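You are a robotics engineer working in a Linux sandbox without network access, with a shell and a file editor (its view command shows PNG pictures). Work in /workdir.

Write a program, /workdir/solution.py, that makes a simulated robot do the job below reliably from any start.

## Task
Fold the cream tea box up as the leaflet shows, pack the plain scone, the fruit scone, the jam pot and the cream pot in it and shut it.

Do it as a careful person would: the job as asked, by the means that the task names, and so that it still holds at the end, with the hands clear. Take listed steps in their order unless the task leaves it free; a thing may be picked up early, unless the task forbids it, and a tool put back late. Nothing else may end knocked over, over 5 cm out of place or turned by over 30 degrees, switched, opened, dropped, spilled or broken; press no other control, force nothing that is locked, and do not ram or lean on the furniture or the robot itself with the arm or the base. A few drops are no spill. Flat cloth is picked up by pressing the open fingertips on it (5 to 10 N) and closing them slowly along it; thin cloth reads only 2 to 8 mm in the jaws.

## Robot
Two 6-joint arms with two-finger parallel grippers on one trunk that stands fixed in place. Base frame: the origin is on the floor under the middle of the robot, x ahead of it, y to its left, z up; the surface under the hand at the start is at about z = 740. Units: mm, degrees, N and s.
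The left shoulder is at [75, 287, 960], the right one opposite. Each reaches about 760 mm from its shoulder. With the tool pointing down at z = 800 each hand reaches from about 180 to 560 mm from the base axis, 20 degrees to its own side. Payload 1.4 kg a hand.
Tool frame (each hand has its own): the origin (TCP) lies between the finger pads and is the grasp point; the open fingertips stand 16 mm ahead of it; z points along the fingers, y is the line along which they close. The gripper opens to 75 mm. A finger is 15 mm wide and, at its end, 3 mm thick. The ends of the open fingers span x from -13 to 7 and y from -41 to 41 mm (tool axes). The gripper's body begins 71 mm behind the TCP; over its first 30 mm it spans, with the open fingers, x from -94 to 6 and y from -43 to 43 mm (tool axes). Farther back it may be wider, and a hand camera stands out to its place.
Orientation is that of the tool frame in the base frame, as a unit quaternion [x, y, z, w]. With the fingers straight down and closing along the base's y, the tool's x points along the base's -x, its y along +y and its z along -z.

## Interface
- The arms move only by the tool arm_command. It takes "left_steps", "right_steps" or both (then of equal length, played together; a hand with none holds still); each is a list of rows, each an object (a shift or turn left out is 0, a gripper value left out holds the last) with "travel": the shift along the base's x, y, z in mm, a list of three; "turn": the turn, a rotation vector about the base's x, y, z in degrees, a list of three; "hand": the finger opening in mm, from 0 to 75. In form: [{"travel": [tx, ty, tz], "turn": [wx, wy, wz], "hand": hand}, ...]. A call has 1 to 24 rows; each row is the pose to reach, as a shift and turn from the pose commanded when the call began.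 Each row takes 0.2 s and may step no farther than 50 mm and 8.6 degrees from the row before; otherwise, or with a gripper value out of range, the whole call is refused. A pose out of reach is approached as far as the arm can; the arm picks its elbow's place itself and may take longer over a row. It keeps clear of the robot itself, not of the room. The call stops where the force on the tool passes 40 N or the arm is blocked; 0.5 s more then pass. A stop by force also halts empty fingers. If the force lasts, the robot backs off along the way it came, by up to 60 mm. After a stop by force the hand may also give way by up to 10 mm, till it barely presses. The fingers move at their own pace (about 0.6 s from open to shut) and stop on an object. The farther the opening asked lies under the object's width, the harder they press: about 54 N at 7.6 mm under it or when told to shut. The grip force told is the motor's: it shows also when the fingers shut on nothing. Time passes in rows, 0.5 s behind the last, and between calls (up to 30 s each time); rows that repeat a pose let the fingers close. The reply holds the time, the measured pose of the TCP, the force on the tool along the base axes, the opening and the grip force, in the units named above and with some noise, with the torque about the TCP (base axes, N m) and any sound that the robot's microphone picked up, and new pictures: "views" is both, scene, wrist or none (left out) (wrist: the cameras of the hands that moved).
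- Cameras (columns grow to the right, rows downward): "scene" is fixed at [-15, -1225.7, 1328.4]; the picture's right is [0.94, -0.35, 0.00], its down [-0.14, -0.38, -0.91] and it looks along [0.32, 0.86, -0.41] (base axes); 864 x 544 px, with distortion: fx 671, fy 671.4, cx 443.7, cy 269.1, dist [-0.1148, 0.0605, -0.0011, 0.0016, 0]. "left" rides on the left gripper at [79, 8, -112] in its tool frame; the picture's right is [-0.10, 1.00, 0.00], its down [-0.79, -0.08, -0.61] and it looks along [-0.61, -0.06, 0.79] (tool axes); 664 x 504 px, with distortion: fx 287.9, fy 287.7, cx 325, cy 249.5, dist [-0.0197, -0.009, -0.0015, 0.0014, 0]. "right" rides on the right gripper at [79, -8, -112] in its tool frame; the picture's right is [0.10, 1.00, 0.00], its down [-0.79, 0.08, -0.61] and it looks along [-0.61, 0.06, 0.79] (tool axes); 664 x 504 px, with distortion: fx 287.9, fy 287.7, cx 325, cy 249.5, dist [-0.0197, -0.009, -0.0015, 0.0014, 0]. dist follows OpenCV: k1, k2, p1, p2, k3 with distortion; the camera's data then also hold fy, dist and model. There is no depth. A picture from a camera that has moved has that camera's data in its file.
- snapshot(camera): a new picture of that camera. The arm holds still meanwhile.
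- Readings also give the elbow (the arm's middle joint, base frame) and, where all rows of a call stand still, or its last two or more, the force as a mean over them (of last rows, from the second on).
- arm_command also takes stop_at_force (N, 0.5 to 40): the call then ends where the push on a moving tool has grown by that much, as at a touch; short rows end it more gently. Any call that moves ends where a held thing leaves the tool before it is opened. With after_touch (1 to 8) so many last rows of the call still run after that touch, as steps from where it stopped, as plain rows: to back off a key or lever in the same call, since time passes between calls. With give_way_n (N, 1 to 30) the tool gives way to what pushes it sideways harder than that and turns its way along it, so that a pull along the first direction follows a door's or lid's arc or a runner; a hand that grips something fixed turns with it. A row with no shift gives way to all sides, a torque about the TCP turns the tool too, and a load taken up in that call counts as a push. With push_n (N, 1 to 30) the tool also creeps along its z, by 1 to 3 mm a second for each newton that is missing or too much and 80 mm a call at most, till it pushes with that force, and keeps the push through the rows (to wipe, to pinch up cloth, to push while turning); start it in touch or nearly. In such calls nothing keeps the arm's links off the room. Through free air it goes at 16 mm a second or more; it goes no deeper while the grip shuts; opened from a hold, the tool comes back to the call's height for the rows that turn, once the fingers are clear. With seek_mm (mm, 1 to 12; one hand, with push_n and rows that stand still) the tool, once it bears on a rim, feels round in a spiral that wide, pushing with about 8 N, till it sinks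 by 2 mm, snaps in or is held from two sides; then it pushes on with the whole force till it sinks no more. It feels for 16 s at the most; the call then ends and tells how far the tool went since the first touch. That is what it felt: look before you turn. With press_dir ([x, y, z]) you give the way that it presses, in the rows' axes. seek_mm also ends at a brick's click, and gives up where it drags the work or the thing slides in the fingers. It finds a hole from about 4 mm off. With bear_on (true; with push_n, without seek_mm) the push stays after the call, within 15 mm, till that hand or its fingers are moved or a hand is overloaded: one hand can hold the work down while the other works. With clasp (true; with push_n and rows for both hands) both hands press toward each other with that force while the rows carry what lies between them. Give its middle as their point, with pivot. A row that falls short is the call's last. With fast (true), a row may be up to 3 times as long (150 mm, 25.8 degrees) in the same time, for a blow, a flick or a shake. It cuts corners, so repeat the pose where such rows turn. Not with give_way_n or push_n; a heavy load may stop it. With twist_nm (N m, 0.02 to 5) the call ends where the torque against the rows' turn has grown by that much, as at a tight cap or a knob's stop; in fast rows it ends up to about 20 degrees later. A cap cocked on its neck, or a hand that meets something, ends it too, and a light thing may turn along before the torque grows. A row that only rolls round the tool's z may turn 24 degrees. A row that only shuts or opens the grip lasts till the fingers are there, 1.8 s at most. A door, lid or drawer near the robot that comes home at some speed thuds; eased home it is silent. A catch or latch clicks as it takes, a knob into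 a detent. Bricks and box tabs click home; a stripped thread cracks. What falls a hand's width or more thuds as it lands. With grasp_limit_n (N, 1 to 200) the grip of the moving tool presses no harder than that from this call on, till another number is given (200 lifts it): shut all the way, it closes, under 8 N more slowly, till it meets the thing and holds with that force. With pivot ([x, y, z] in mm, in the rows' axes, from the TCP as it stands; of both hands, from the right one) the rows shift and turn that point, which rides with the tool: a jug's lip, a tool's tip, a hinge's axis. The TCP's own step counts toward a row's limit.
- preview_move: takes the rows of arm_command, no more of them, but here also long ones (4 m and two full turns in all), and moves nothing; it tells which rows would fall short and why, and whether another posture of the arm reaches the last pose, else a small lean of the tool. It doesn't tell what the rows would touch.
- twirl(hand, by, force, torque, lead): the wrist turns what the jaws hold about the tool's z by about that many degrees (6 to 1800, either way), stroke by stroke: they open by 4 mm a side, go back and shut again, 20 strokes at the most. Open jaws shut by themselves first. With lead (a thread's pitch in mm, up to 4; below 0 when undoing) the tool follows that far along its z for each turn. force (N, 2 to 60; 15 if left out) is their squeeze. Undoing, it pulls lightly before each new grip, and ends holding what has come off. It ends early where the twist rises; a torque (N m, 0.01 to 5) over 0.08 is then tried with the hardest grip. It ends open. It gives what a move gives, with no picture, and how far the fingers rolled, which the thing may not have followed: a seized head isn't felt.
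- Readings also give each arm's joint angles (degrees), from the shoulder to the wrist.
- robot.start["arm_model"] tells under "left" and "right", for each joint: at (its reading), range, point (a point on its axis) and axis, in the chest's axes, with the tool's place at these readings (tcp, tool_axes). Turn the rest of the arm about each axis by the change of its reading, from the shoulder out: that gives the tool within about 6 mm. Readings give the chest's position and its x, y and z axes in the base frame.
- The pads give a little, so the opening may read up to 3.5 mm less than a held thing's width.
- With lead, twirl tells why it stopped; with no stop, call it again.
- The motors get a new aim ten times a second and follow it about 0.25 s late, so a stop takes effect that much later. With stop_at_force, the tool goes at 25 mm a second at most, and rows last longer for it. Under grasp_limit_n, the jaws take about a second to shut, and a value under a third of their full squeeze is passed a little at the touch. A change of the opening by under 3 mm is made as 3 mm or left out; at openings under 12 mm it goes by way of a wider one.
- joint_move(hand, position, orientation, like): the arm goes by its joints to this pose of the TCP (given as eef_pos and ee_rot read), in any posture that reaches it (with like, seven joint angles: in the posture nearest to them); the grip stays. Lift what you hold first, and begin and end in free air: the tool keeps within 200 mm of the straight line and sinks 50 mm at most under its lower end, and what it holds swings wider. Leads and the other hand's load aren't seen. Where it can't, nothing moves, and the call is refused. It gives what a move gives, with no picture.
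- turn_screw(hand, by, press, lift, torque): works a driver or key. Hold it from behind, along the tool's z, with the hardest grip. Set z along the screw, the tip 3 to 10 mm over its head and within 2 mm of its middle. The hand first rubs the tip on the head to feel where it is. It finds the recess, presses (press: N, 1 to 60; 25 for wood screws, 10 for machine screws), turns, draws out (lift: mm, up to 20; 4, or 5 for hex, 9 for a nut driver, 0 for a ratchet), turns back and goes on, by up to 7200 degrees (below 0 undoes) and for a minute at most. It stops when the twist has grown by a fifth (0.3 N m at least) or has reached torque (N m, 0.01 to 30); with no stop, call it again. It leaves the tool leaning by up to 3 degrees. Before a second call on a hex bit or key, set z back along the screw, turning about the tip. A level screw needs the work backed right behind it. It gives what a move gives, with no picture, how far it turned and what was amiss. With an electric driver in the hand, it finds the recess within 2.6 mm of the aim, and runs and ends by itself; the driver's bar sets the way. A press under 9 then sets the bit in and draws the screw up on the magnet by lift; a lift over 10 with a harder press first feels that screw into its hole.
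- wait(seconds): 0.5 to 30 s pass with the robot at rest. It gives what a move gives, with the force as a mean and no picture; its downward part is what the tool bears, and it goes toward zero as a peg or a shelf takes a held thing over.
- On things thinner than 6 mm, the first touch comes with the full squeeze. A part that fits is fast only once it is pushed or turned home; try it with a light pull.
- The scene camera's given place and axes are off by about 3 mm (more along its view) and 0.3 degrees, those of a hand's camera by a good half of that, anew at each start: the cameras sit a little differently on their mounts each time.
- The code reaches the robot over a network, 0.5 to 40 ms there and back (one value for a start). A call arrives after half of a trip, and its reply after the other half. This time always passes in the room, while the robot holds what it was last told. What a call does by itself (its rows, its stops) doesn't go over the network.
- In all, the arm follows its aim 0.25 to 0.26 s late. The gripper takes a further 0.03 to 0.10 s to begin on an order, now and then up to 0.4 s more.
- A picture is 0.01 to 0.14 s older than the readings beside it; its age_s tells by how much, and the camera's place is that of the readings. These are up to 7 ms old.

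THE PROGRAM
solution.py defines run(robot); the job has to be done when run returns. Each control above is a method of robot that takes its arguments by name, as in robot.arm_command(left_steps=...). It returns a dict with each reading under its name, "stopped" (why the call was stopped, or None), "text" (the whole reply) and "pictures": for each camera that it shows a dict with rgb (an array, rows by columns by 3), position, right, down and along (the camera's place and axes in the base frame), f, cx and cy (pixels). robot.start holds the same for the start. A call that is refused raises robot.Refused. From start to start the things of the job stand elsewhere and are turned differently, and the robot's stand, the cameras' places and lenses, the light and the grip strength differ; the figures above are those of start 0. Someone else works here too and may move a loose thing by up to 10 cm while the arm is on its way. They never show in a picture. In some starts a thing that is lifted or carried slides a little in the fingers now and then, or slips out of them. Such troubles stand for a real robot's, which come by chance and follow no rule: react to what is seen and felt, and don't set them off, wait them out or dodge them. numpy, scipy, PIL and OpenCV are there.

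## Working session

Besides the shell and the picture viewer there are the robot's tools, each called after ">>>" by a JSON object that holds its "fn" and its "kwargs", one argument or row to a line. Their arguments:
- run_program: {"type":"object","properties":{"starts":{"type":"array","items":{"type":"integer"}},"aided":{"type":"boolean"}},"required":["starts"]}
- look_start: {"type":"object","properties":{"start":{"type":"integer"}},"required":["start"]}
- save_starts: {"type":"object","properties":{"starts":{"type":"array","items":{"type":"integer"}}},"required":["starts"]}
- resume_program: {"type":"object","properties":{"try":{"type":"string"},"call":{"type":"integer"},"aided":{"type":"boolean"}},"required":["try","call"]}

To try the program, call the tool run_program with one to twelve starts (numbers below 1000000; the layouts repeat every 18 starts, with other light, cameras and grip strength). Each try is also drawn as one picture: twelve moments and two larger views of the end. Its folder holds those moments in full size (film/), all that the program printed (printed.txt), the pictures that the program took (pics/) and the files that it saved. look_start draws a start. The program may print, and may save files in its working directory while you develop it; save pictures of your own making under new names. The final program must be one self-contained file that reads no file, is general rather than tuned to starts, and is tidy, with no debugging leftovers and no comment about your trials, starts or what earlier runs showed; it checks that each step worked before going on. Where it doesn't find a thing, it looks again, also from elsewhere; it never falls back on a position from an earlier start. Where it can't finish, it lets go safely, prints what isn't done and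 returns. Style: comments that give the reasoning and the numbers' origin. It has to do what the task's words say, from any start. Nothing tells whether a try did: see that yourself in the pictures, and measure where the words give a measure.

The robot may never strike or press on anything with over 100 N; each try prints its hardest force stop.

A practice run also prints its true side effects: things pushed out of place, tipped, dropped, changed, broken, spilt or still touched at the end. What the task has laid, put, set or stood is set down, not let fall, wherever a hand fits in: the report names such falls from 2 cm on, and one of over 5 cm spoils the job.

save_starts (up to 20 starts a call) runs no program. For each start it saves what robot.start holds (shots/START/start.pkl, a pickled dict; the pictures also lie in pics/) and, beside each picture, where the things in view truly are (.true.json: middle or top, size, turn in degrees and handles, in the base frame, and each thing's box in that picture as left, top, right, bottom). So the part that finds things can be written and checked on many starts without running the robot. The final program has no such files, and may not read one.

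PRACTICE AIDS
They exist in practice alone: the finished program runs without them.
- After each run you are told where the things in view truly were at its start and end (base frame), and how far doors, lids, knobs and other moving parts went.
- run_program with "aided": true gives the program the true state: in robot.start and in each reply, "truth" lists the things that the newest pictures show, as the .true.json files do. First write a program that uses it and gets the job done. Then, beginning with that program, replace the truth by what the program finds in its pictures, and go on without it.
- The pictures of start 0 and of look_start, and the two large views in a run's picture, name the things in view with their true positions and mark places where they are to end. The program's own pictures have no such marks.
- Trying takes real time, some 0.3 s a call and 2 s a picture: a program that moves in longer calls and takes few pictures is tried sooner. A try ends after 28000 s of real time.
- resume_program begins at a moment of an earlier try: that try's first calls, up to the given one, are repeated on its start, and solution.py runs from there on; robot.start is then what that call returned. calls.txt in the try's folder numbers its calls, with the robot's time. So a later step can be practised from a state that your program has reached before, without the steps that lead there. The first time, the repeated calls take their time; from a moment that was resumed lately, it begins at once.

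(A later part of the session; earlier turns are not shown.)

```bash
cd /workdir; ls; cat src/a_core.py
```

```text
__pycache__
coll.py
dev.py
dev2.py
dv.py
kin.py
mock.py
ops.py
pics
runs
sheet.py
shots
solution.py
src
start0
vis.py
import math
import re

import cv2
import numpy as np
from scipy.optimize import least_squares
from scipy.spatial.transform import Rotation

TABLE = 740.0                       # height of the table top
CARD = 2.7                          # thickness of the card
X, Y, Z = np.eye(3)
DOWN = np.diag([-1.0, 1.0, -1.0])   # fingers straight down, closing along y
TIP = np.array([0.0, 0.0, 16.0])    # the fingertips in the tool frame
HANDS = ('left', 'right')
SIGN = {'left': 1, 'right': -1}     # the side of the base's y that a hand lives on
OTHER = {'left': 'right', 'right': 'left'}


class Trouble(Exception):
    """A step did not work."""


def vec(*v):
    return np.array(v, float)


def unit(v):
    return v / np.linalg.norm(v)


def cos_sin(degrees):
    return math.cos(math.radians(degrees)), math.sin(math.radians(degrees))


def turn(axis, degrees):
    """Rotation matrix about a unit axis."""
    (c, s), (x, y, z) = cos_sin(degrees), axis
    k = np.array([[0, -z, y], [z, 0, -x], [-y, x, 0]])
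    return np.eye(3) + s * k + (1 - c) * k @ k


def from_rotvec(degrees):
    return Rotation.from_rotvec(degrees, degrees=True).as_matrix()


def to_rotvec(R):
    return Rotation.from_matrix(R).as_rotvec(degrees=True)


def orthonormal(M):
    u, _, v = np.linalg.svd(M)
    return u @ v


class Pose:
    """Place p and axes R of a tool or a frame; for a tool also the opening w (None: keep it)."""

    def __init__(self, p, R, w=None):
        self.p, self.R, self.w = np.array(p, float), R, w

    def at(self, point):
        return self.p + np.asarray(point, float) @ self.R.T

    def local(self, point):
        return (np.asarray(point, float) - self.p) @ self.R

    def shifted(self, by):
        return Pose(self.p + by, self.R, self.w)

    def opened(self, w):
        return Pose(self.p, self.R, w)

    def tool(self, place, R, point=TIP, w=None):
        """The tool pose that puts a point of the tool at a place; place and R are given in this frame."""
        R = self.R @ R
        return Pose(self.at(place) - R @ point, R, w)

    @property
    def yaw(self):
        return math.degrees(math.atan2(self.R[1, 0], self.R[0, 0]))


# ---------------------------------------------------------------- arms

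class Arm:
    """One arm: its chain, its latest readings and how far these lie from the truth."""

    JOINTS = [0, 1, 3, 4, 5, 6]     # the third of the seven readings belongs to no joint
    # Give of the joints in degrees per N m, from the lag under load: servo plus the flex that no reading shows.
    FLEX = vec(0.05, 0.05, 0.17, 1.1, 0.5, 0.5)
    GIVE = np.degrees(1 / vec(200, 350, 250, 15, 15, 9)) + FLEX

    def __init__(self, start, hand):
        model, chest = start['arm_model'][hand], vec(*start['chest position'])
        self.hand = hand
        self.home = np.array(model['at'], float)[self.JOINTS]
        self.range = np.array(model['range'], float)[self.JOINTS]
        self.points = np.array(model['point'], float)[self.JOINTS] + chest
        self.axes = np.array([unit(a) for a in np.array(model['axis'], float)[self.JOINTS]])
        self.tool = Pose(chest + model['tcp'], orthonormal(np.array(model['tool_axes'], float).T))
        # Joint offsets (6, degrees), sag under the arm's own weight (4), shift of the shoulder (3, mm),
        # shift of the camera on its mount (3, mm) and its turn there (3, degrees).
        self.fault = np.zeros(19)
        self.finger = 0.0           # by so much the fingers are longer than the camera makes them
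        self.read(start)
        self.command = self.reading

    def read(self, reply):
        h = self.hand
        self.reading = Pose(reply[h + '_eef_pos'], Rotation.from_quat(reply[h + '_ee_rot']).as_matrix())
        self.q = np.array(reply[h + '_joint angles'], float)[self.JOINTS]
        self.force = np.array(reply[h + '_contact_force'], float)
        self.width = reply[h + '_width']

    def chain(self, q):
        """The tool's pose and each joint's point and axis at the joint angles q."""
        R, t, points, axes = np.eye(3), np.zeros(3), [], []
        for point, axis, angle in zip(self.points, self.axes, q - self.home):
            points.append(R @ point + t)
            axes.append(R @ axis)
            r = turn(axis, angle)
            t, R = t + R @ (point - r @ point), R @ r
        return Pose(R @ self.tool.p + t, R @ self.tool.R), np.array(points), np.array(axes)

    def solve(self, pose, q=None):
        """Joint angles for a pose, and the degrees left to the nearest joint end (below 0: out of reach)."""
        q = self.home if q is None else q
        for _ in range(40):
            now, points, axes = self.chain(q)
            miss = np.r_[pose.p - now.p, 200 * np.radians(to_rotvec(pose.R @ now.R.T))]
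            if np.abs(miss).max() < 0.1:
                return q, min((q - self.range[:, 0]).min(), (self.range[:, 1] - q).min())
            J = np.r_[np.cross(axes, now.p - points).T, 200 * axes.T]
            step = np.degrees(np.linalg.solve(J.T @ J + 25 * np.eye(6), J.T @ miss))
            q = q + step * min(1, 20 / np.abs(step).max())
        return q, -np.linalg.norm(miss)

    def effects(self, q):
        """6 x 13 matrix: how the first 13 faults shift (mm) and turn (degrees) the tool at the angles q."""
        pose, points, axes = self.chain(q)
        # Rough masses (kg) and centres of the links give the weight's torque on each joint.
        links = [(1, 1.2, (points[1] + points[2]) / 2), (2, 1.0, (points[2] + points[3]) / 2),
                 (3, 0.4, points[3]), (4, 0.4, points[4]), (5, 0.7, pose.at((-44, 0, -90)))]
        torque = [sum(m * np.cross(c - points[j], -9.81e-3 * Z) @ axes[j] for k, m, c in links if k >= j)
                  for j in range(1, 5)]
        J = np.r_[np.radians(np.cross(axes, pose.p - points)).T, axes.T]
        return np.c_[J, J[:, 1:5] * torque, np.eye(6)[:, :3]]

    def corrected(self, pose, q, way=1):
        """The true pose for a read one (way 1), or the reading for a true one (way -1)."""
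        e = way * self.effects(q) @ self.fault[:13]
        return Pose(pose.p + e[:3] + way * self.finger * pose.R[:, 2], from_rotvec(e[3:]) @ pose.R, pose.w)

    @property
    def pose(self):
        return self.corrected(self.reading, self.q)

    @property
    def aim(self):
        return self.corrected(self.command, self.q).opened(None)

    def as_read(self, pose):
        return self.corrected(pose, self.solve(pose, self.q)[0], -1)

    def pushing(self, pose, force, point=TIP):
        """The pose to command so that the soft arm stands at `pose` while `point` pushes with `force`."""
        q = self.solve(pose, self.q)[0]
        now, points, axes = self.chain(q)
        bent = self.chain(q + self.GIVE * (np.cross(axes, now.at(point) - points) @ force) / 1000)[0]
        return Pose(pose.p + bent.p - now.p, bent.R @ now.R.T @ pose.R, pose.w)


class Body:
    """Moves both arms through true poses."""

    SAFE = TABLE + 68               # fingertips at this height clear the open tray and all the food

    def __init__(self, robot):
        self.robot = robot
        self.arms = {h: Arm(robot.start, h) for h in HANDS}
        self.reply = robot.start

    def note(self, reply):
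        self.reply = reply
        for arm in self.arms.values():
            arm.read(reply)
        return reply

    def rows(self, hand, poses):
        now = self.arms[hand].command
        return [dict(travel=(p.p - now.p).tolist(), turn=to_rotvec(p.R @ now.R.T).tolist(),
                     **({} if p.w is None else {'hand': float(p.w)})) for p in poses]

    def paths(self, goals):
        """Goals (a pose or a list for each hand) as lists of equal length, in terms of the readings."""
        goals = {h: g if isinstance(g, list) else [g] for h, g in goals.items()}
        n = max(map(len, goals.values()))
        paths = {h: [self.arms[h].as_read(p) for p in g] for h, g in goals.items()}
        return {h: p + p[-1:] * (n - len(p)) for h, p in paths.items()}

    def move(self, goals, step=12, twist=4, rest=0, carrying=False):
        """Straight lines through the goals at `step` mm and `twist` degrees a row, then `rest` rows still."""
        poses = {h: p + p[-1:] * rest for h, p in self.cut(self.paths(goals), step, twist).items()}
        while any(poses.values()):
            part = {h: p[:24] for h, p in poses.items()}
            reply = self.note(self.robot.arm_command(**{h + '_steps': self.rows(h, p) for h, p in part.items()}))
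            stopped, short = reply['stopped'], [h for h in part if h + ' hand out of reach' in reply['text']]
            aims = {h: part[h][-1] if h in part else arm.command for h, arm in self.arms.items()}
            for h, arm in self.arms.items():
                # A call that was cut short leaves the command where the hand has got to, a stop that of both hands.
                arm.command = arm.reading if stopped or h in short else aims[h]
            if stopped and 'left the tool' in stopped and not carrying:
                # Card that touched both fingers for a moment counts as a held thing; the move goes on.
                row = int(re.search(r'stopped in row (\d+)', reply['text']).group(1))
                left = len(next(iter(poses.values()))) - row + 1
                poses = self.cut({h: poses[h][-left:] if h in poses else [aims[h].opened(None)] * left for h in HANDS},
                                 step, twist)
            elif stopped or short:
                raise Trouble(stopped or f'the {short[0]} hand could not get there')
            else:
                poses = {h: p[24:] for h, p in poses.items()}

    def cut(self, paths, step, twist):
        """The paths, from the present commands on, cut into rows."""
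        last = {h: self.arms[h].command for h in paths}
        poses = {h: [] for h in paths}
        for goal in (dict(zip(paths, g)) for g in zip(*paths.values())):
            spin = {h: to_rotvec(goal[h].R @ last[h].R.T) for h in goal}
            n = math.ceil(max(max(np.linalg.norm(goal[h].p - last[h].p) / step, np.linalg.norm(spin[h]) / twist, 0.1)
                              for h in goal) - 1e-6)
            for h in goal:
                poses[h] += [Pose(last[h].p + (goal[h].p - last[h].p) * i / n,
                                  from_rotvec(spin[h] * i / n) @ last[h].R, goal[h].w) for i in range(1, n + 1)]
            last = goal
        return poses

    def possible(self, goals):
        paths = self.paths(goals)
        reply = self.robot.preview_move(**{h + '_steps': self.rows(h, p) for h, p in paths.items()})
        return 'fall short' not in reply['text']

    def routes(self, goals, height):
        """Ways from here to the goals: up, across and down; first straight, then with the hands ever more apart."""
        for apart in (None, 0, 60, 130):
            way = {}
            for h, goal in goals.items():
                now, goal = self.arms[h].aim, goal[0] if isinstance(goal, list) else goal
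                a, b = (p.shifted(Z * max(0, height - p.at(TIP)[2])) for p in (now, goal))
                # The wrist cannot roll through half a turn from DOWN, so a wide roll goes by way of the middle.
                rolls = [Pose(p.p, p.R @ DOWN).yaw for p in (a, b)]
                half = (turn(Z, sum(rolls) / 2) @ DOWN if abs(rolls[0] - rolls[1]) > 100 else
                        from_rotvec(to_rotvec(b.R @ a.R.T) / 2) @ a.R)
                across = [Pose((a.p + b.p) / 2, half, goal.w)]
                if apart is not None:
                    # Between x = 300 and 390 a hand is clear of the trunk and well within reach.
                    across = [p.shifted(vec(np.clip(p.p[0], 300, 390) - p.p[0], SIGN[h] * apart, 0))
                              for p in [a] + across + [b]]
                way[h] = [a] + across + [b, goal]
            yield way

    def travel(self, goals, height=None):
        """Go through free air to the goals. Where a goal is a list, go to its first pose once all are in reach."""
        later = {h: g[1:] if isinstance(g, list) else [] for h, g in goals.items()}
        for way in self.routes(goals, self.SAFE if height is None else height):
            if self.possible({h: way[h] + later[h] for h in way}):
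                self.move(way, step=45, twist=8.3)
                return self.settle()
        raise Trouble('no way for the arms')

    def settle(self):
        """In free air a hand rests within 4 mm of its command; if not, the command was lost track of."""
        lost = {h: arm.aim for h, arm in self.arms.items() if np.linalg.norm(arm.command.p - arm.reading.p) > 6}
        if lost:
            self.wait(0.5)
            lost = {h: p for h, p in lost.items() if np.linalg.norm(self.arms[h].pose.p - p.p) > 5}
            for h in lost:
                self.arms[h].command = self.arms[h].reading
            if lost:
                self.move(lost)

    def grip(self, hand, width, limit=200):
        self.note(self.robot.arm_command(**{hand + '_steps': [{'hand': width}] * 2}, grasp_limit_n=limit))
        return self.arms[hand].width

    def wait(self, seconds):
        self.note(self.robot.wait(seconds=seconds))
```

```bash
cd /workdir; cat src/c_fold.py; cat dv.py; cat solution.py
```

```text
# ---------------------------------------------------------------- folding

EAR = 70


def stance(hand, across, tilt=0, lean=0, toe=0):
    """Tool axes in the box frame. The jaws close along `across`. The tool's top goes `lean` degrees toward its
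    camera, which sits on the hand's own side or toward the robot, and `tilt` degrees the way of `across`;
    `toe` turns the camera's side away from it."""
    R = DOWN if abs(across[1]) > 0.5 else turn(Z, -90 * SIGN[hand]) @ DOWN
    return (turn(np.cross(Z, across), tilt) @ turn(np.cross(across, R[:, 0]), toe)
            @ turn(np.cross(Z, R[:, 0]), lean) @ R)


def corner(R, side=None, width=0):
    """The lowest point of the pad on that side, in the tool frame; the tip is 13 mm wide."""
    return vec(np.clip(40 * -R[2, 0], -6, 7), 0 if side is None else np.sign(R[:, 1] @ side) * width / 2, TIP[2])


class Folder(Body):
    """Works the card. Places, axes and forces are given in the frame of the box."""

    def place(self, hand, spot, R, point=TIP, width=None, force=None):
        """The command that puts a point of the tool on a spot, where it pushes with a force."""
        pose = self.box.tool(spot, R, point, width)
        return pose if force is None else self.arms[hand].pushing(pose, self.box.R @ force, point)

    def where(self, hand, point=TIP):
        return self.box.local(self.arms[hand].pose.at(point))

    def rise(self, *hands, height=None):
        height = self.SAFE if height is None else height
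        now = {h: self.arms[h].pose for h in hands}
        self.move({h: p.shifted(Z * max(5, height - p.at(TIP)[2])) for h, p in now.items()}, step=20)

    def over(self, hand, spot, lean=31):
        """The pose from which the shut fingers come down to hold a spot of flat card."""
        R = stance(hand, X, 0, lean)
        return self.place(hand, vec(*spot, 30), R, corner(R), 0)

    def hold(self, hand, spot, lean=31, force=28):
        """Press the card down, with the force set by the reading, well short of the arm's stop at 40 N."""
        R = stance(hand, X, 0, lean)
        spot, point, asked = vec(*spot, CARD), corner(R), force - 12
        on = self.place(hand, spot, R, point)
        self.move({hand: [on, self.place(hand, spot, R, point, force=-asked * Z)]}, rest=1)
        asked += force - self.arms[hand].force[2]
        self.move({hand: self.place(hand, spot, R, point, force=-asked * Z)})
        self.lift_off = {hand: [on, on.shifted(12 * Z)]}

    def let_go(self, **options):
        self.move(self.lift_off, **options)
        self.rise(*HANDS)

    def touch(self, hand, pose, force=7):
        """Lower a hand to a pose on the table; gives the height to add for that force. Past the table's edge: -5."""
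        arm = self.arms[hand]
        self.move({hand: pose.shifted(9 * Z)}, rest=2)
        free = arm.force[2]
        for z in np.arange(0, -9, -2.5):
            self.move({hand: pose.shifted(z * Z)}, step=5, rest=2)
            if arm.force[2] - free > 4:
                return z + (arm.force[2] - free - force) / 1.6
        return -5

    def peel(self):
        """Start the far side's crease. Nothing can get under flat card, and a pad that bears on an edge lifts only
        2 or 3 N before it slips. So the far side is held down and the near edge lifted: a lever of 211 mm."""
        hand, held, edge, length, width, push = 'right', (104, 55), vec(-127, -20, 0), 211, 45, 5.5

        def at(angle, tilt, force=push, z=5, off=0):
            R, (c, s) = stance(hand, -X, tilt, 25, 22), cos_sin(angle)
            along, normal = Z * s - X * c, Z * c + X * s
            return self.place(hand, edge + X * length + along * (length + off) + Z * (floor + z), R,
                              corner(R, -X, width), width, normal * min(1.3, angle / 8, force) - along * force)

        floor = 0
        self.travel({'left': self.over('left', held), hand: at(0, 9, 0, 30, 6)})
        self.hold('left', held)
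        floor = self.touch(hand, at(0, 9, 0, 0, 6))
        # The first pass, with the edge on the very tip, holds to about 33 degrees. It leaves the edge a little
        # in the air, so that a later pass gets further under it.
        for end, tilt in ((27, 9), (44, 15)):
            self.move({hand: [at(0, tilt, 0, 15, 8), at(0, tilt, 0, 0, 6)]})
            self.move({hand: [at(0, tilt, push * k, 0) for k in (0, 0.5, 1)]}, rest=1)
            # The tip sticks to the table short of the edge until it is nearly unloaded, so the start is slow.
            self.move({hand: at(0, tilt, z=12)}, step=1.5)
            self.move({hand: [at(a, tilt) for a in np.linspace(5, end, 6)]}, step=9)
            self.wait(3)
            self.say('peeled', hand)
            self.move({hand: [at(0.7 * end, tilt), at(0.45 * end, tilt, push / 2), at(0.25 * end, tilt, 0, off=18)]},
                      step=18)
        self.let_go(step=4)

    def sweep(self, hand, held, hinge, out, length, start, end, press=0, lean=33, dwell=10):
        """Fold a panel whose edge stands off the table: a pad bears on the edge and pushes it up and over."""
        other, width, stiff = OTHER[hand], 60, 195 / length
        R = stance(hand, out, 10, lean)
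        point = corner(R, out, width)
        r = length - 12
        depth = np.clip(length * cos_sin(start)[1] - 2, 5, 12)     # of the fingertip under the edge

        def at(angle, share=1.0):
            c, s = cos_sin(angle)
            along, normal = out * c + Z * s, Z * c - out * s
            if angle < 90:
                spot = hinge + out * (length * c + CARD / 2 * s) + Z * min(length * s - depth, r)
                force = stiff * (Z * np.clip((1 - 1.3 * s) / c, 0, 1) - out * np.interp(angle, (50, 90), (1.3, 1)))
            else:
                spot = hinge + r * along - normal * CARD / 2
                force = normal * (stiff * np.interp(angle, (90, 120), (1, length / r)) +
                                  np.interp(angle, (132, 143), (0, press)))
            # A crease that has been folded before is soft until it is back where it was then.
            soft = np.clip((angle - start + 10) / (0.67 * start), 0.3, 1) if start > 35 else 1
            return self.place(hand, spot, R, point, force=force * share * soft)

        beside = at(start, 0).shifted(self.box.R @ out * 9)
        self.travel({other: self.over(other, held), hand: beside.shifted(30 * Z).opened(width)})
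        self.hold(other, held)
        self.move({hand: [beside, at(start, 0), at(start + 2)]}, step=8)
        self.move({hand: [at(a) for a in np.linspace(start + 10, end, 10)]}, step=6)
        self.wait(dwell)
        self.say('held', hand, point=point)
        self.move({hand: [at(end * 0.85, 0.6), at(end * 0.7, 0.3), at(end * 0.55, 0).shifted(self.box.R @ out * 12)]})
        self.let_go()

    def wall(self, hand, side, y, lean=30):
        """The pose with the open jaws astride a side wall; shutting them sets it upright."""
        R = stance(hand, X, 0, lean)
        return self.place(hand, vec(side * 85.5, y, 17), R, corner(R), 44)

    def tip(self, hand, grasp, held, hinge, out, end=42, dwell=4):
        """Start a crease: the other hand holds the panel flat while this one tips the rest of the box up."""
        other = OTHER[hand]
        pivot, axis = self.box.at(hinge), self.box.R @ np.cross(Z, out)

        def at(angle):
            R = turn(axis, angle)
            return Pose(pivot + R @ (grasp.p - pivot), R @ grasp.R)

        self.travel({other: self.over(other, held), hand: grasp.shifted(-grasp.R[:, 2] * 45)})
        self.move({hand: grasp}, rest=1)
        self.say(f'grasp {self.grip(hand, 0, 30)}', hand)
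        self.hold(other, held, force=24)
        self.move({hand: [at(a) for a in np.linspace(0, end, 7)[1:]]}, step=10)
        self.wait(dwell)
        self.move({hand: [at(0.75 * end), at(0.45 * end)]})
        self.move({hand: [at(0.35 * end), at(0.2 * end), at(0)], other: self.lift_off[other] +
                   [self.lift_off[other][-1].shifted(15 * Z)]})
        self.grip(hand, 44)
        self.move({hand: grasp.shifted(-grasp.R[:, 2] * 40)}, step=20)
        self.rise(*HANDS)

    def ears(self, hand, sides, end=142, dwell=8):
        """Turn the ears at this hand's end of the box in, with the shut fingers for a peg."""
        other, way, radius = OTHER[hand], SIGN[hand], 38

        def at(side, angle, share=1.0, off=0):
            c, s = cos_sin(angle)
            along, normal = way * Y * c - side * X * s, -way * Y * s - side * X * c
            # Pushed high up, the side wall would lean in and jam the ear on the card under it: the tip leads, low down.
            R = stance(hand, X * side, np.interp(angle, (-45, 0, 35, 80, 130), (5, 17, 17, 0, -10)), 31)
            # The fingers' slanting edge meets the ear's top 16 mm ahead of their lowest corner.
            spot = vec(side * 85.5, way * (90.6 + min(9 * s, 25 * s)), 9) + radius * along - (CARD / 2 + 5 + off) * normal
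            return self.place(hand, spot, R, corner(R), 0, normal * share * np.interp(angle, (-30, 10), (0, EAR / radius)))

        self.travel({other: self.over(other, (0, -55 * way)), hand: at(sides[0], -45, 0, 9).shifted(50 * Z)})
        self.hold(other, (0, -55 * way), force=24)
        for side in sides:
            beside = at(side, -45, 0, 9)
            self.move({hand: [beside.shifted(43 * Z), beside]}, step=25)
            for part in ((-30, -10, 10, 30, 50, 70, 90, 110, 130, end),):
                self.move({hand: [at(side, a) for a in part]}, step=9, rest=1)
                self.say(f'turn {part[-1]}', hand)
            self.wait(dwell)
            back = at(side, 80, 0, 5)
            self.move({hand: [at(side, 130, 0.6), at(side, 100, 0.2), back, back.shifted(40 * Z)]}, step=12)
            self.say('off', hand)
        if hand == 'left':
            self.nudge(hand, sides[-1])
        self.let_go()

    def nudge(self, hand, side):
        R = stance(hand, X, 0, 31)
        spots = [vec(side * x, SIGN[hand] * 65, z) for x, z in ((116, 60), (116, 22), (84, 22), (110, 22), (110, 60))]
        self.move({hand: [self.place(hand, spot, R, corner(R), 0) for spot in spots[:3]]}, step=14, rest=1)
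        self.say('nudge', hand)
        self.move({hand: [self.place(hand, spot, R, corner(R), 0) for spot in spots[3:]]}, step=14)

    def roll(self, start, reach=27):
        """Raise the front wall and roll the inner wall over and down: the inner finger leads the inner wall round,
        while the outer one comes to stand behind the front wall, so that shutting the jaws drives the tabs home."""
        hand = 'left'

        def ray(angle):
            return vec(0, *cos_sin(angle))

        def pose(spot, tilt, width, force):
            R = stance(hand, Y, tilt)
            return self.place(hand, spot, R, vec(0, -width / 2 - 1.5, TIP[2]), width, force)

        def raising(angle, share=1.0):
            tilt = np.interp(angle, (30, 90), (35, 25))
            edge = vec(0, 89, CARD / 2) + 89.4 * ray(angle)
            # The finger's back, which tapers by 10 degrees, bears on the edge 12 mm above the tip.
            back = ray(100 - tilt)
            spot = edge - 12 * back + 2.8 * ray(10 - tilt)
            return pose(spot, tilt, np.interp(angle, (50, 90), (0, 50)), ray(190 - tilt) * np.interp(angle, (20, 60), (5, 3)) * share)

        def rolling(angle):
            tilt = np.interp(angle, (60, 90, 135), (25, 20, 8))
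            crease = vec(0, 89, 44.3) + 6.7 * ray(90 + min(90, 0.8 * angle))
            spot = crease + reach * ray(90 + angle) + 2.8 * ray(angle)
            # The outer finger passes the top of the front wall 10 mm off, then closes in on it.
            behind = np.interp(angle, (90, 118), (101, 92))
            width = min(50, (behind - spot[1]) / cos_sin(tilt)[0] - 1.5) if angle > 60 else 50
            return pose(spot, tilt, width, -ray(angle) * 195 / reach * (1, angle < 90, 1))

        beside = raising(start, 0).shifted(self.box.R @ Y * 14)
        self.travel({'right': self.over('right', (0, -55)), hand: beside.shifted(35 * Z)})
        self.hold('right', (0, -55))
        self.move({hand: [beside, raising(start, 0)]}, step=8)
        self.move({hand: [raising(a) for a in np.linspace(start, 50, 4)]}, step=8)
        self.move({hand: [raising(a) for a in np.linspace(62, 90, 6)]}, step=8)
        self.say('raised', hand)
        self.move({hand: [rolling(a) for a in range(0, 91, 15)]}, step=5)
        self.say('level', hand)
        # The jaws answer sooner than the arm, so each opening is given one row late.
        self.move({hand: [rolling(min(a, 135)).opened(rolling(a - 7.5).w) for a in np.arange(97.5, 143, 7.5)]})
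        self.say('rolled', hand, 'right')
        # The tabs are longer than the wall is high: the inner wall swings in a little raised, then is drawn down.
        def astride(z, width=None, y=85.6):
            return self.place(hand, vec(0, y, z), DOWN, width=width)

        self.move({hand: [astride(18, 29, 79), astride(9, 29, 79)]}, step=4, rest=1)
        self.say('deep', hand, 'right')
        self.move({hand: astride(9, 22, 82)})
        for limit in (15, 30, 200):
            self.say(f'squeeze {limit} {self.grip(hand, 0, limit)}', hand)
        if self.arms[hand].width > 11:
            for k in range(3):
                self.move({hand: [self.place(hand, vec(0, 84, 10), stance(hand, Y, t)) for t in (8, -8, 0)]}, rest=1)
                self.say('rock', hand)
        self.move({hand: astride(5)})
        self.say('down', hand)
        self.move({hand: astride(12)})
        self.grip(hand, 50)
        self.say('open', hand)
        self.let_go()

    def slide(self, goal):
        """Draw the flat blank to a pose, with the shut fingers of both hands pressed on it."""
        spots = {'left': vec(-20, 50, CARD), 'right': vec(-20, -200, CARD)}
        for _ in range(4):
            if np.linalg.norm(self.box.p - goal.p) < 6 and abs(self.box.yaw - goal.yaw) < 2:
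                return
            R = {h: stance(h, X, 0, 15) for h in HANDS}
            self.travel({h: self.place(h, spots[h] + 20 * Z, R[h], corner(R[h]), 0) for h in HANDS}, TABLE + 25)
            paths = {}
            for h, arm in self.arms.items():
                point = corner(R[h])
                here, there = self.box.tool(spots[h], R[h], point), goal.tool(spots[h], R[h], point)
                # The card slides under two thirds of the pressing force, and the fingers creep on it meanwhile.
                way = there.p - here.p
                force = 5 * way / max(6, np.linalg.norm(way)) - 5 * Z
                paths[h] = [here, arm.pushing(here, -5 * Z, point), arm.pushing(there.shifted(way / 4), force, point)]
            self.move(paths, step=9, twist=2, rest=2)
            self.say('drawn', *HANDS)
            self.rise(*HANDS, height=TABLE + 25)
            self.look()
# development helpers: truth-based state, logging
import sys,pickle,glob,os
exec(open('/workdir/src/a_core.py').read()); exec(open('/workdir/src/c_fold.py').read())
np.set_printoptions(suppress=True,linewidth=200,precision=1)
SHORT={'right side':'RS','left side':'LS','right front ear':'RFE','left front ear':'LFE','right back ear':'RBE','left back ear':'LBE','front wall':'FW','wall top':'WT','inner wall':'IW','back wall':'BW','lid':'LID','lid flap':'FL','right lid wing':'RW','left lid wing':'LW'}
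CAL0={'left':([-0.24,0.79,-2.36,-0.66,-0.3,4.57],[0.23,1.73,11.85,1.19],[-7.68,3.35,0.75],[0.57,1.51,0.1]),
      'right':([0.73,-0.32,-0.18,0.99,1.28,-4.45],[0.51,0.86,8.73,3.98],[8.8,1.24,1.2],[0.67,0.5,1.8])}
class Spy:
    "wraps the robot, keeps the truth and all replies"
    def __init__(s,robot):
        s.r=robot; s.start=dict(robot.start); s.Refused=robot.Refused; s.T={}; s.n=0; s.log=[]; s.see(s.start); s.said=set()
        if 'arm_model' not in s.start: s.start['arm_model']=pickle.load(open('/workdir/shots/0/start.pkl','rb'))['arm_model']
    def see(s,r):
        if r.get('truth') is not None and 'clock' in r:
            s.fresh={t['name'] for t in r['truth']}; s.T.update({t['name']:t for t in r['truth']})
        s.clock=r.get('clock',getattr(s,'clock',0))
    def __getattr__(s,k):
        def f(**kw):
            r=getattr(s.r,k)(**kw); s.n+=1; s.see(r)
            ex=[l for l in r['text'].split('\n') if l and not l.startswith(('left_','right_','chest','clock','every row','left joints','right joints','pic'))]
            if ex and k!='snapshot': print('   !',s.n,k,str(ex)[:260])
            return r
        return f
    def pose(s):
        b=s.T['cream tea box']; c=b['centre']; yaw=b['yaw']%360-180
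        for n,sg in (('cream tea box back wall',-1),('cream tea box front wall',1)):
            if n in s.fresh:
                a=s.T[n]['axis']; yaw=np.clip(np.degrees(np.arctan2(sg*a[1],sg*a[0])),yaw-.5,yaw+.5)
        return Pose((c[0],c[1],740),turn(Z,yaw))
    def ang(s,k):
        t=s.T.get('cream tea box '+[a for a,b in SHORT.items() if b==k][0]); return t['now'] if t else 0
    def state(s):
        if 'cream tea box' not in s.T: return ''
        b=s.T['cream tea box']; p=s.pose()
        return f"box{p.p[:2]} {p.yaw:.1f}"+(f" z{b['centre'][2]:.0f} tilt{b['tilt']}" if b['tilt'] or b['centre'][2]>742.5 else '')+' '+' '.join(f"{v}={s.ang(v):.0f}"+('' if 'cream tea box '+k in s.fresh else '?') for k,v in SHORT.items() if abs(s.ang(v))>1.5)
class Dev(Folder):
    def __init__(s,robot):
        Body.__init__(s,Spy(robot)); s.spy=s.robot
        for h,a in s.arms.items():
            dq,sag,base,tool=CAL0[h]; a.fault[:13]=np.r_[dq,np.array(sag)*.1,np.array(base)]; a.finger=tool[2]
        s.look()
    def look(s): s.box=s.spy.pose(); return s.box
    def say(s,tag,*hands,point=TIP):
        print(s.spy.n,f'{s.spy.clock:.0f}s',tag,*[f"{h[0].upper()}{s.where(h,point)} F{s.arms[h].force@s.box.R} w{s.arms[h].width}" for h in hands],s.spy.state())
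    def shot(s,*cams):
        for c in cams: s.robot.snapshot(camera=c)
    def place(s,hand,spot,R,point=TIP,width=None,force=None):
        p=Folder.place(s,hand,spot,R,point,width,force)
        if force is not None: p.nominal=(s.box.tool(spot,R,point,width),s.box.R@force)
        return p
    def move(s,goals,**kw):
        if type(s.spy.r).__name__=='Mock':
            for h,g in goals.items():
                g=g[-1] if isinstance(g,list) else g; n=getattr(g,'nominal',None)
                s.spy.r.actual[h]=n and (s.arms[h].as_read(n[0]),-n[1]+3*Z)
        return Folder.move(s,goals,**kw)
def run(robot):
    exec(open('/workdir/dv.py').read(),globals())
    d=Dev(robot); A=lambda k,m=0:max(m,d.spy.ang(k)); real=type(robot).__name__!='Mock'
    d.roll(A('FW',10)); d.look(); d.say('rolled'); d.shot('scene','left')
```

```bash
cd /workdir; ls runs/060_start0 runs/060_start0/pics runs/060_start0/film; tail -30 runs/060_start0/printed.txt; cat runs/060_start0/calls.txt | tail -8; ls pics; ls /tmp/*.png | head -50
```

```text
runs/060_start0:
calls.txt
film
film.png
pics
printed.txt
solution.py

runs/060_start0/film:
00_244s.png
01_244s.png
02_258s.png
03_258s.png
04_258s.png
05_272s.png
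06_272s.png
07_279s.png
08_279s.png
09_279s.png
10_279s.png
11_279s.png

runs/060_start0/pics:
155_scene.json
155_scene.png
156_left.json
156_left.png
7 258s raised L[ -0.2 107.7  72.1] F[-1.5  2.3 -1.1] w50.0 box[398.  25.] -0.6 RS=84 LS=87 RFE=89 LFE=89 RBE=-6 LBE=-13 FW=88 WT=7 IW=6
8 262s level L[ 0.3 80.7 38. ] F[ 0.8 -1.   4.8] w45.5 box[398.  25.] -0.6 RS=87 LS=87 RFE=89 LFE=89 RBE=-6 LBE=-13 FW=82 WT=83 IW=12
   ! 9 arm_command ['stopped in row 7 (left hand): the held thing left the tool; the commanded pose is now the measured one']
   ! 10 arm_command ['stopped in row 4 (left hand): the held thing left the tool; the commanded pose is now the measured one']
11 267s rolled L[-0.  77.2 21.5] F[ 3.3 -2.7  2.3] w29.2 R[-10.2 -56.7  -6.5] F[ 1.   0.2 31.4] w0.0 box[398.  25.] -0.6 RS=90 LS=90 RFE=90 LFE=90 RBE=-6 LBE=-13 FW=88 WT=96 IW=40
12 269s deep L[-0.6 76.1 12.4] F[ 0.4 -1.3  5. ] w29.3 R[-10.3 -56.6  -6.5] F[ 2.6 -0.9 32.4] w0.0 box[398.  25.] -0.6 RS=90 LS=90 RFE=90 LFE=90 RBE=-6 LBE=-13 FW=88 WT=98 IW=50
14 271s squeeze 15 21.2 L[-0.3 80.3 12. ] F[ 2.4 -1.6  7.4] w21.2 box[398.  25.] -0.6 RS=90 LS=90 RFE=90 LFE=90 RBE=-6 LBE=-13 FW=88 WT=96 IW=63
15 272s squeeze 30 18.7 L[-0.7 80.1 12.3] F[ 3.9 -1.1  7.2] w18.7 box[398.  25.] -0.6 RS=89 LS=89 RFE=90 LFE=90 RBE=-6 LBE=-13 FW=89 WT=86 IW=76
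16 273s squeeze 200 8.5 L[-1.  84.4 11.6] F[-2.1  1.9  6.2] w8.5 box[398.  25.] -0.6 RS=88 LS=88 RFE=90 LFE=90 RBE=-6 LBE=-13 FW=90 WT=73 IW=108
17 274s down L[-0.7 86.2 11.3] F[ 3.4 -2.3 13.3] w8.5 box[398.  25.] -0.6 RS=88 LS=88 RFE=90 LFE=90 RBE=-6 LBE=-13 FW=90 WT=73 IW=108
19 276s open L[-1.3 86.6 11.4] F[-0.8  0.6 -0.2] w49.7 box[398.  25.] -0.6 RS=88 LS=88 RFE=90 LFE=90 RBE=-6 LBE=-13 FW=90 WT=75 IW=104
21 279s rolled box[398.  25.] -0.6 RS=88 LS=88 RFE=90 LFE=90 RBE=-6 LBE=-13 FW=90 WT=76 IW=103
117 273.1 s arm_command
118 273.9 s arm_command
119 274.6 s arm_command
120 275.9 s arm_command
121 278.1 s arm_command
122 279.2 s arm_command
123 279.3 s snapshot
124 279.4 s snapshot
/tmp/a.png
/tmp/b.png
/tmp/sheet0.png
/tmp/sheet1.png
```

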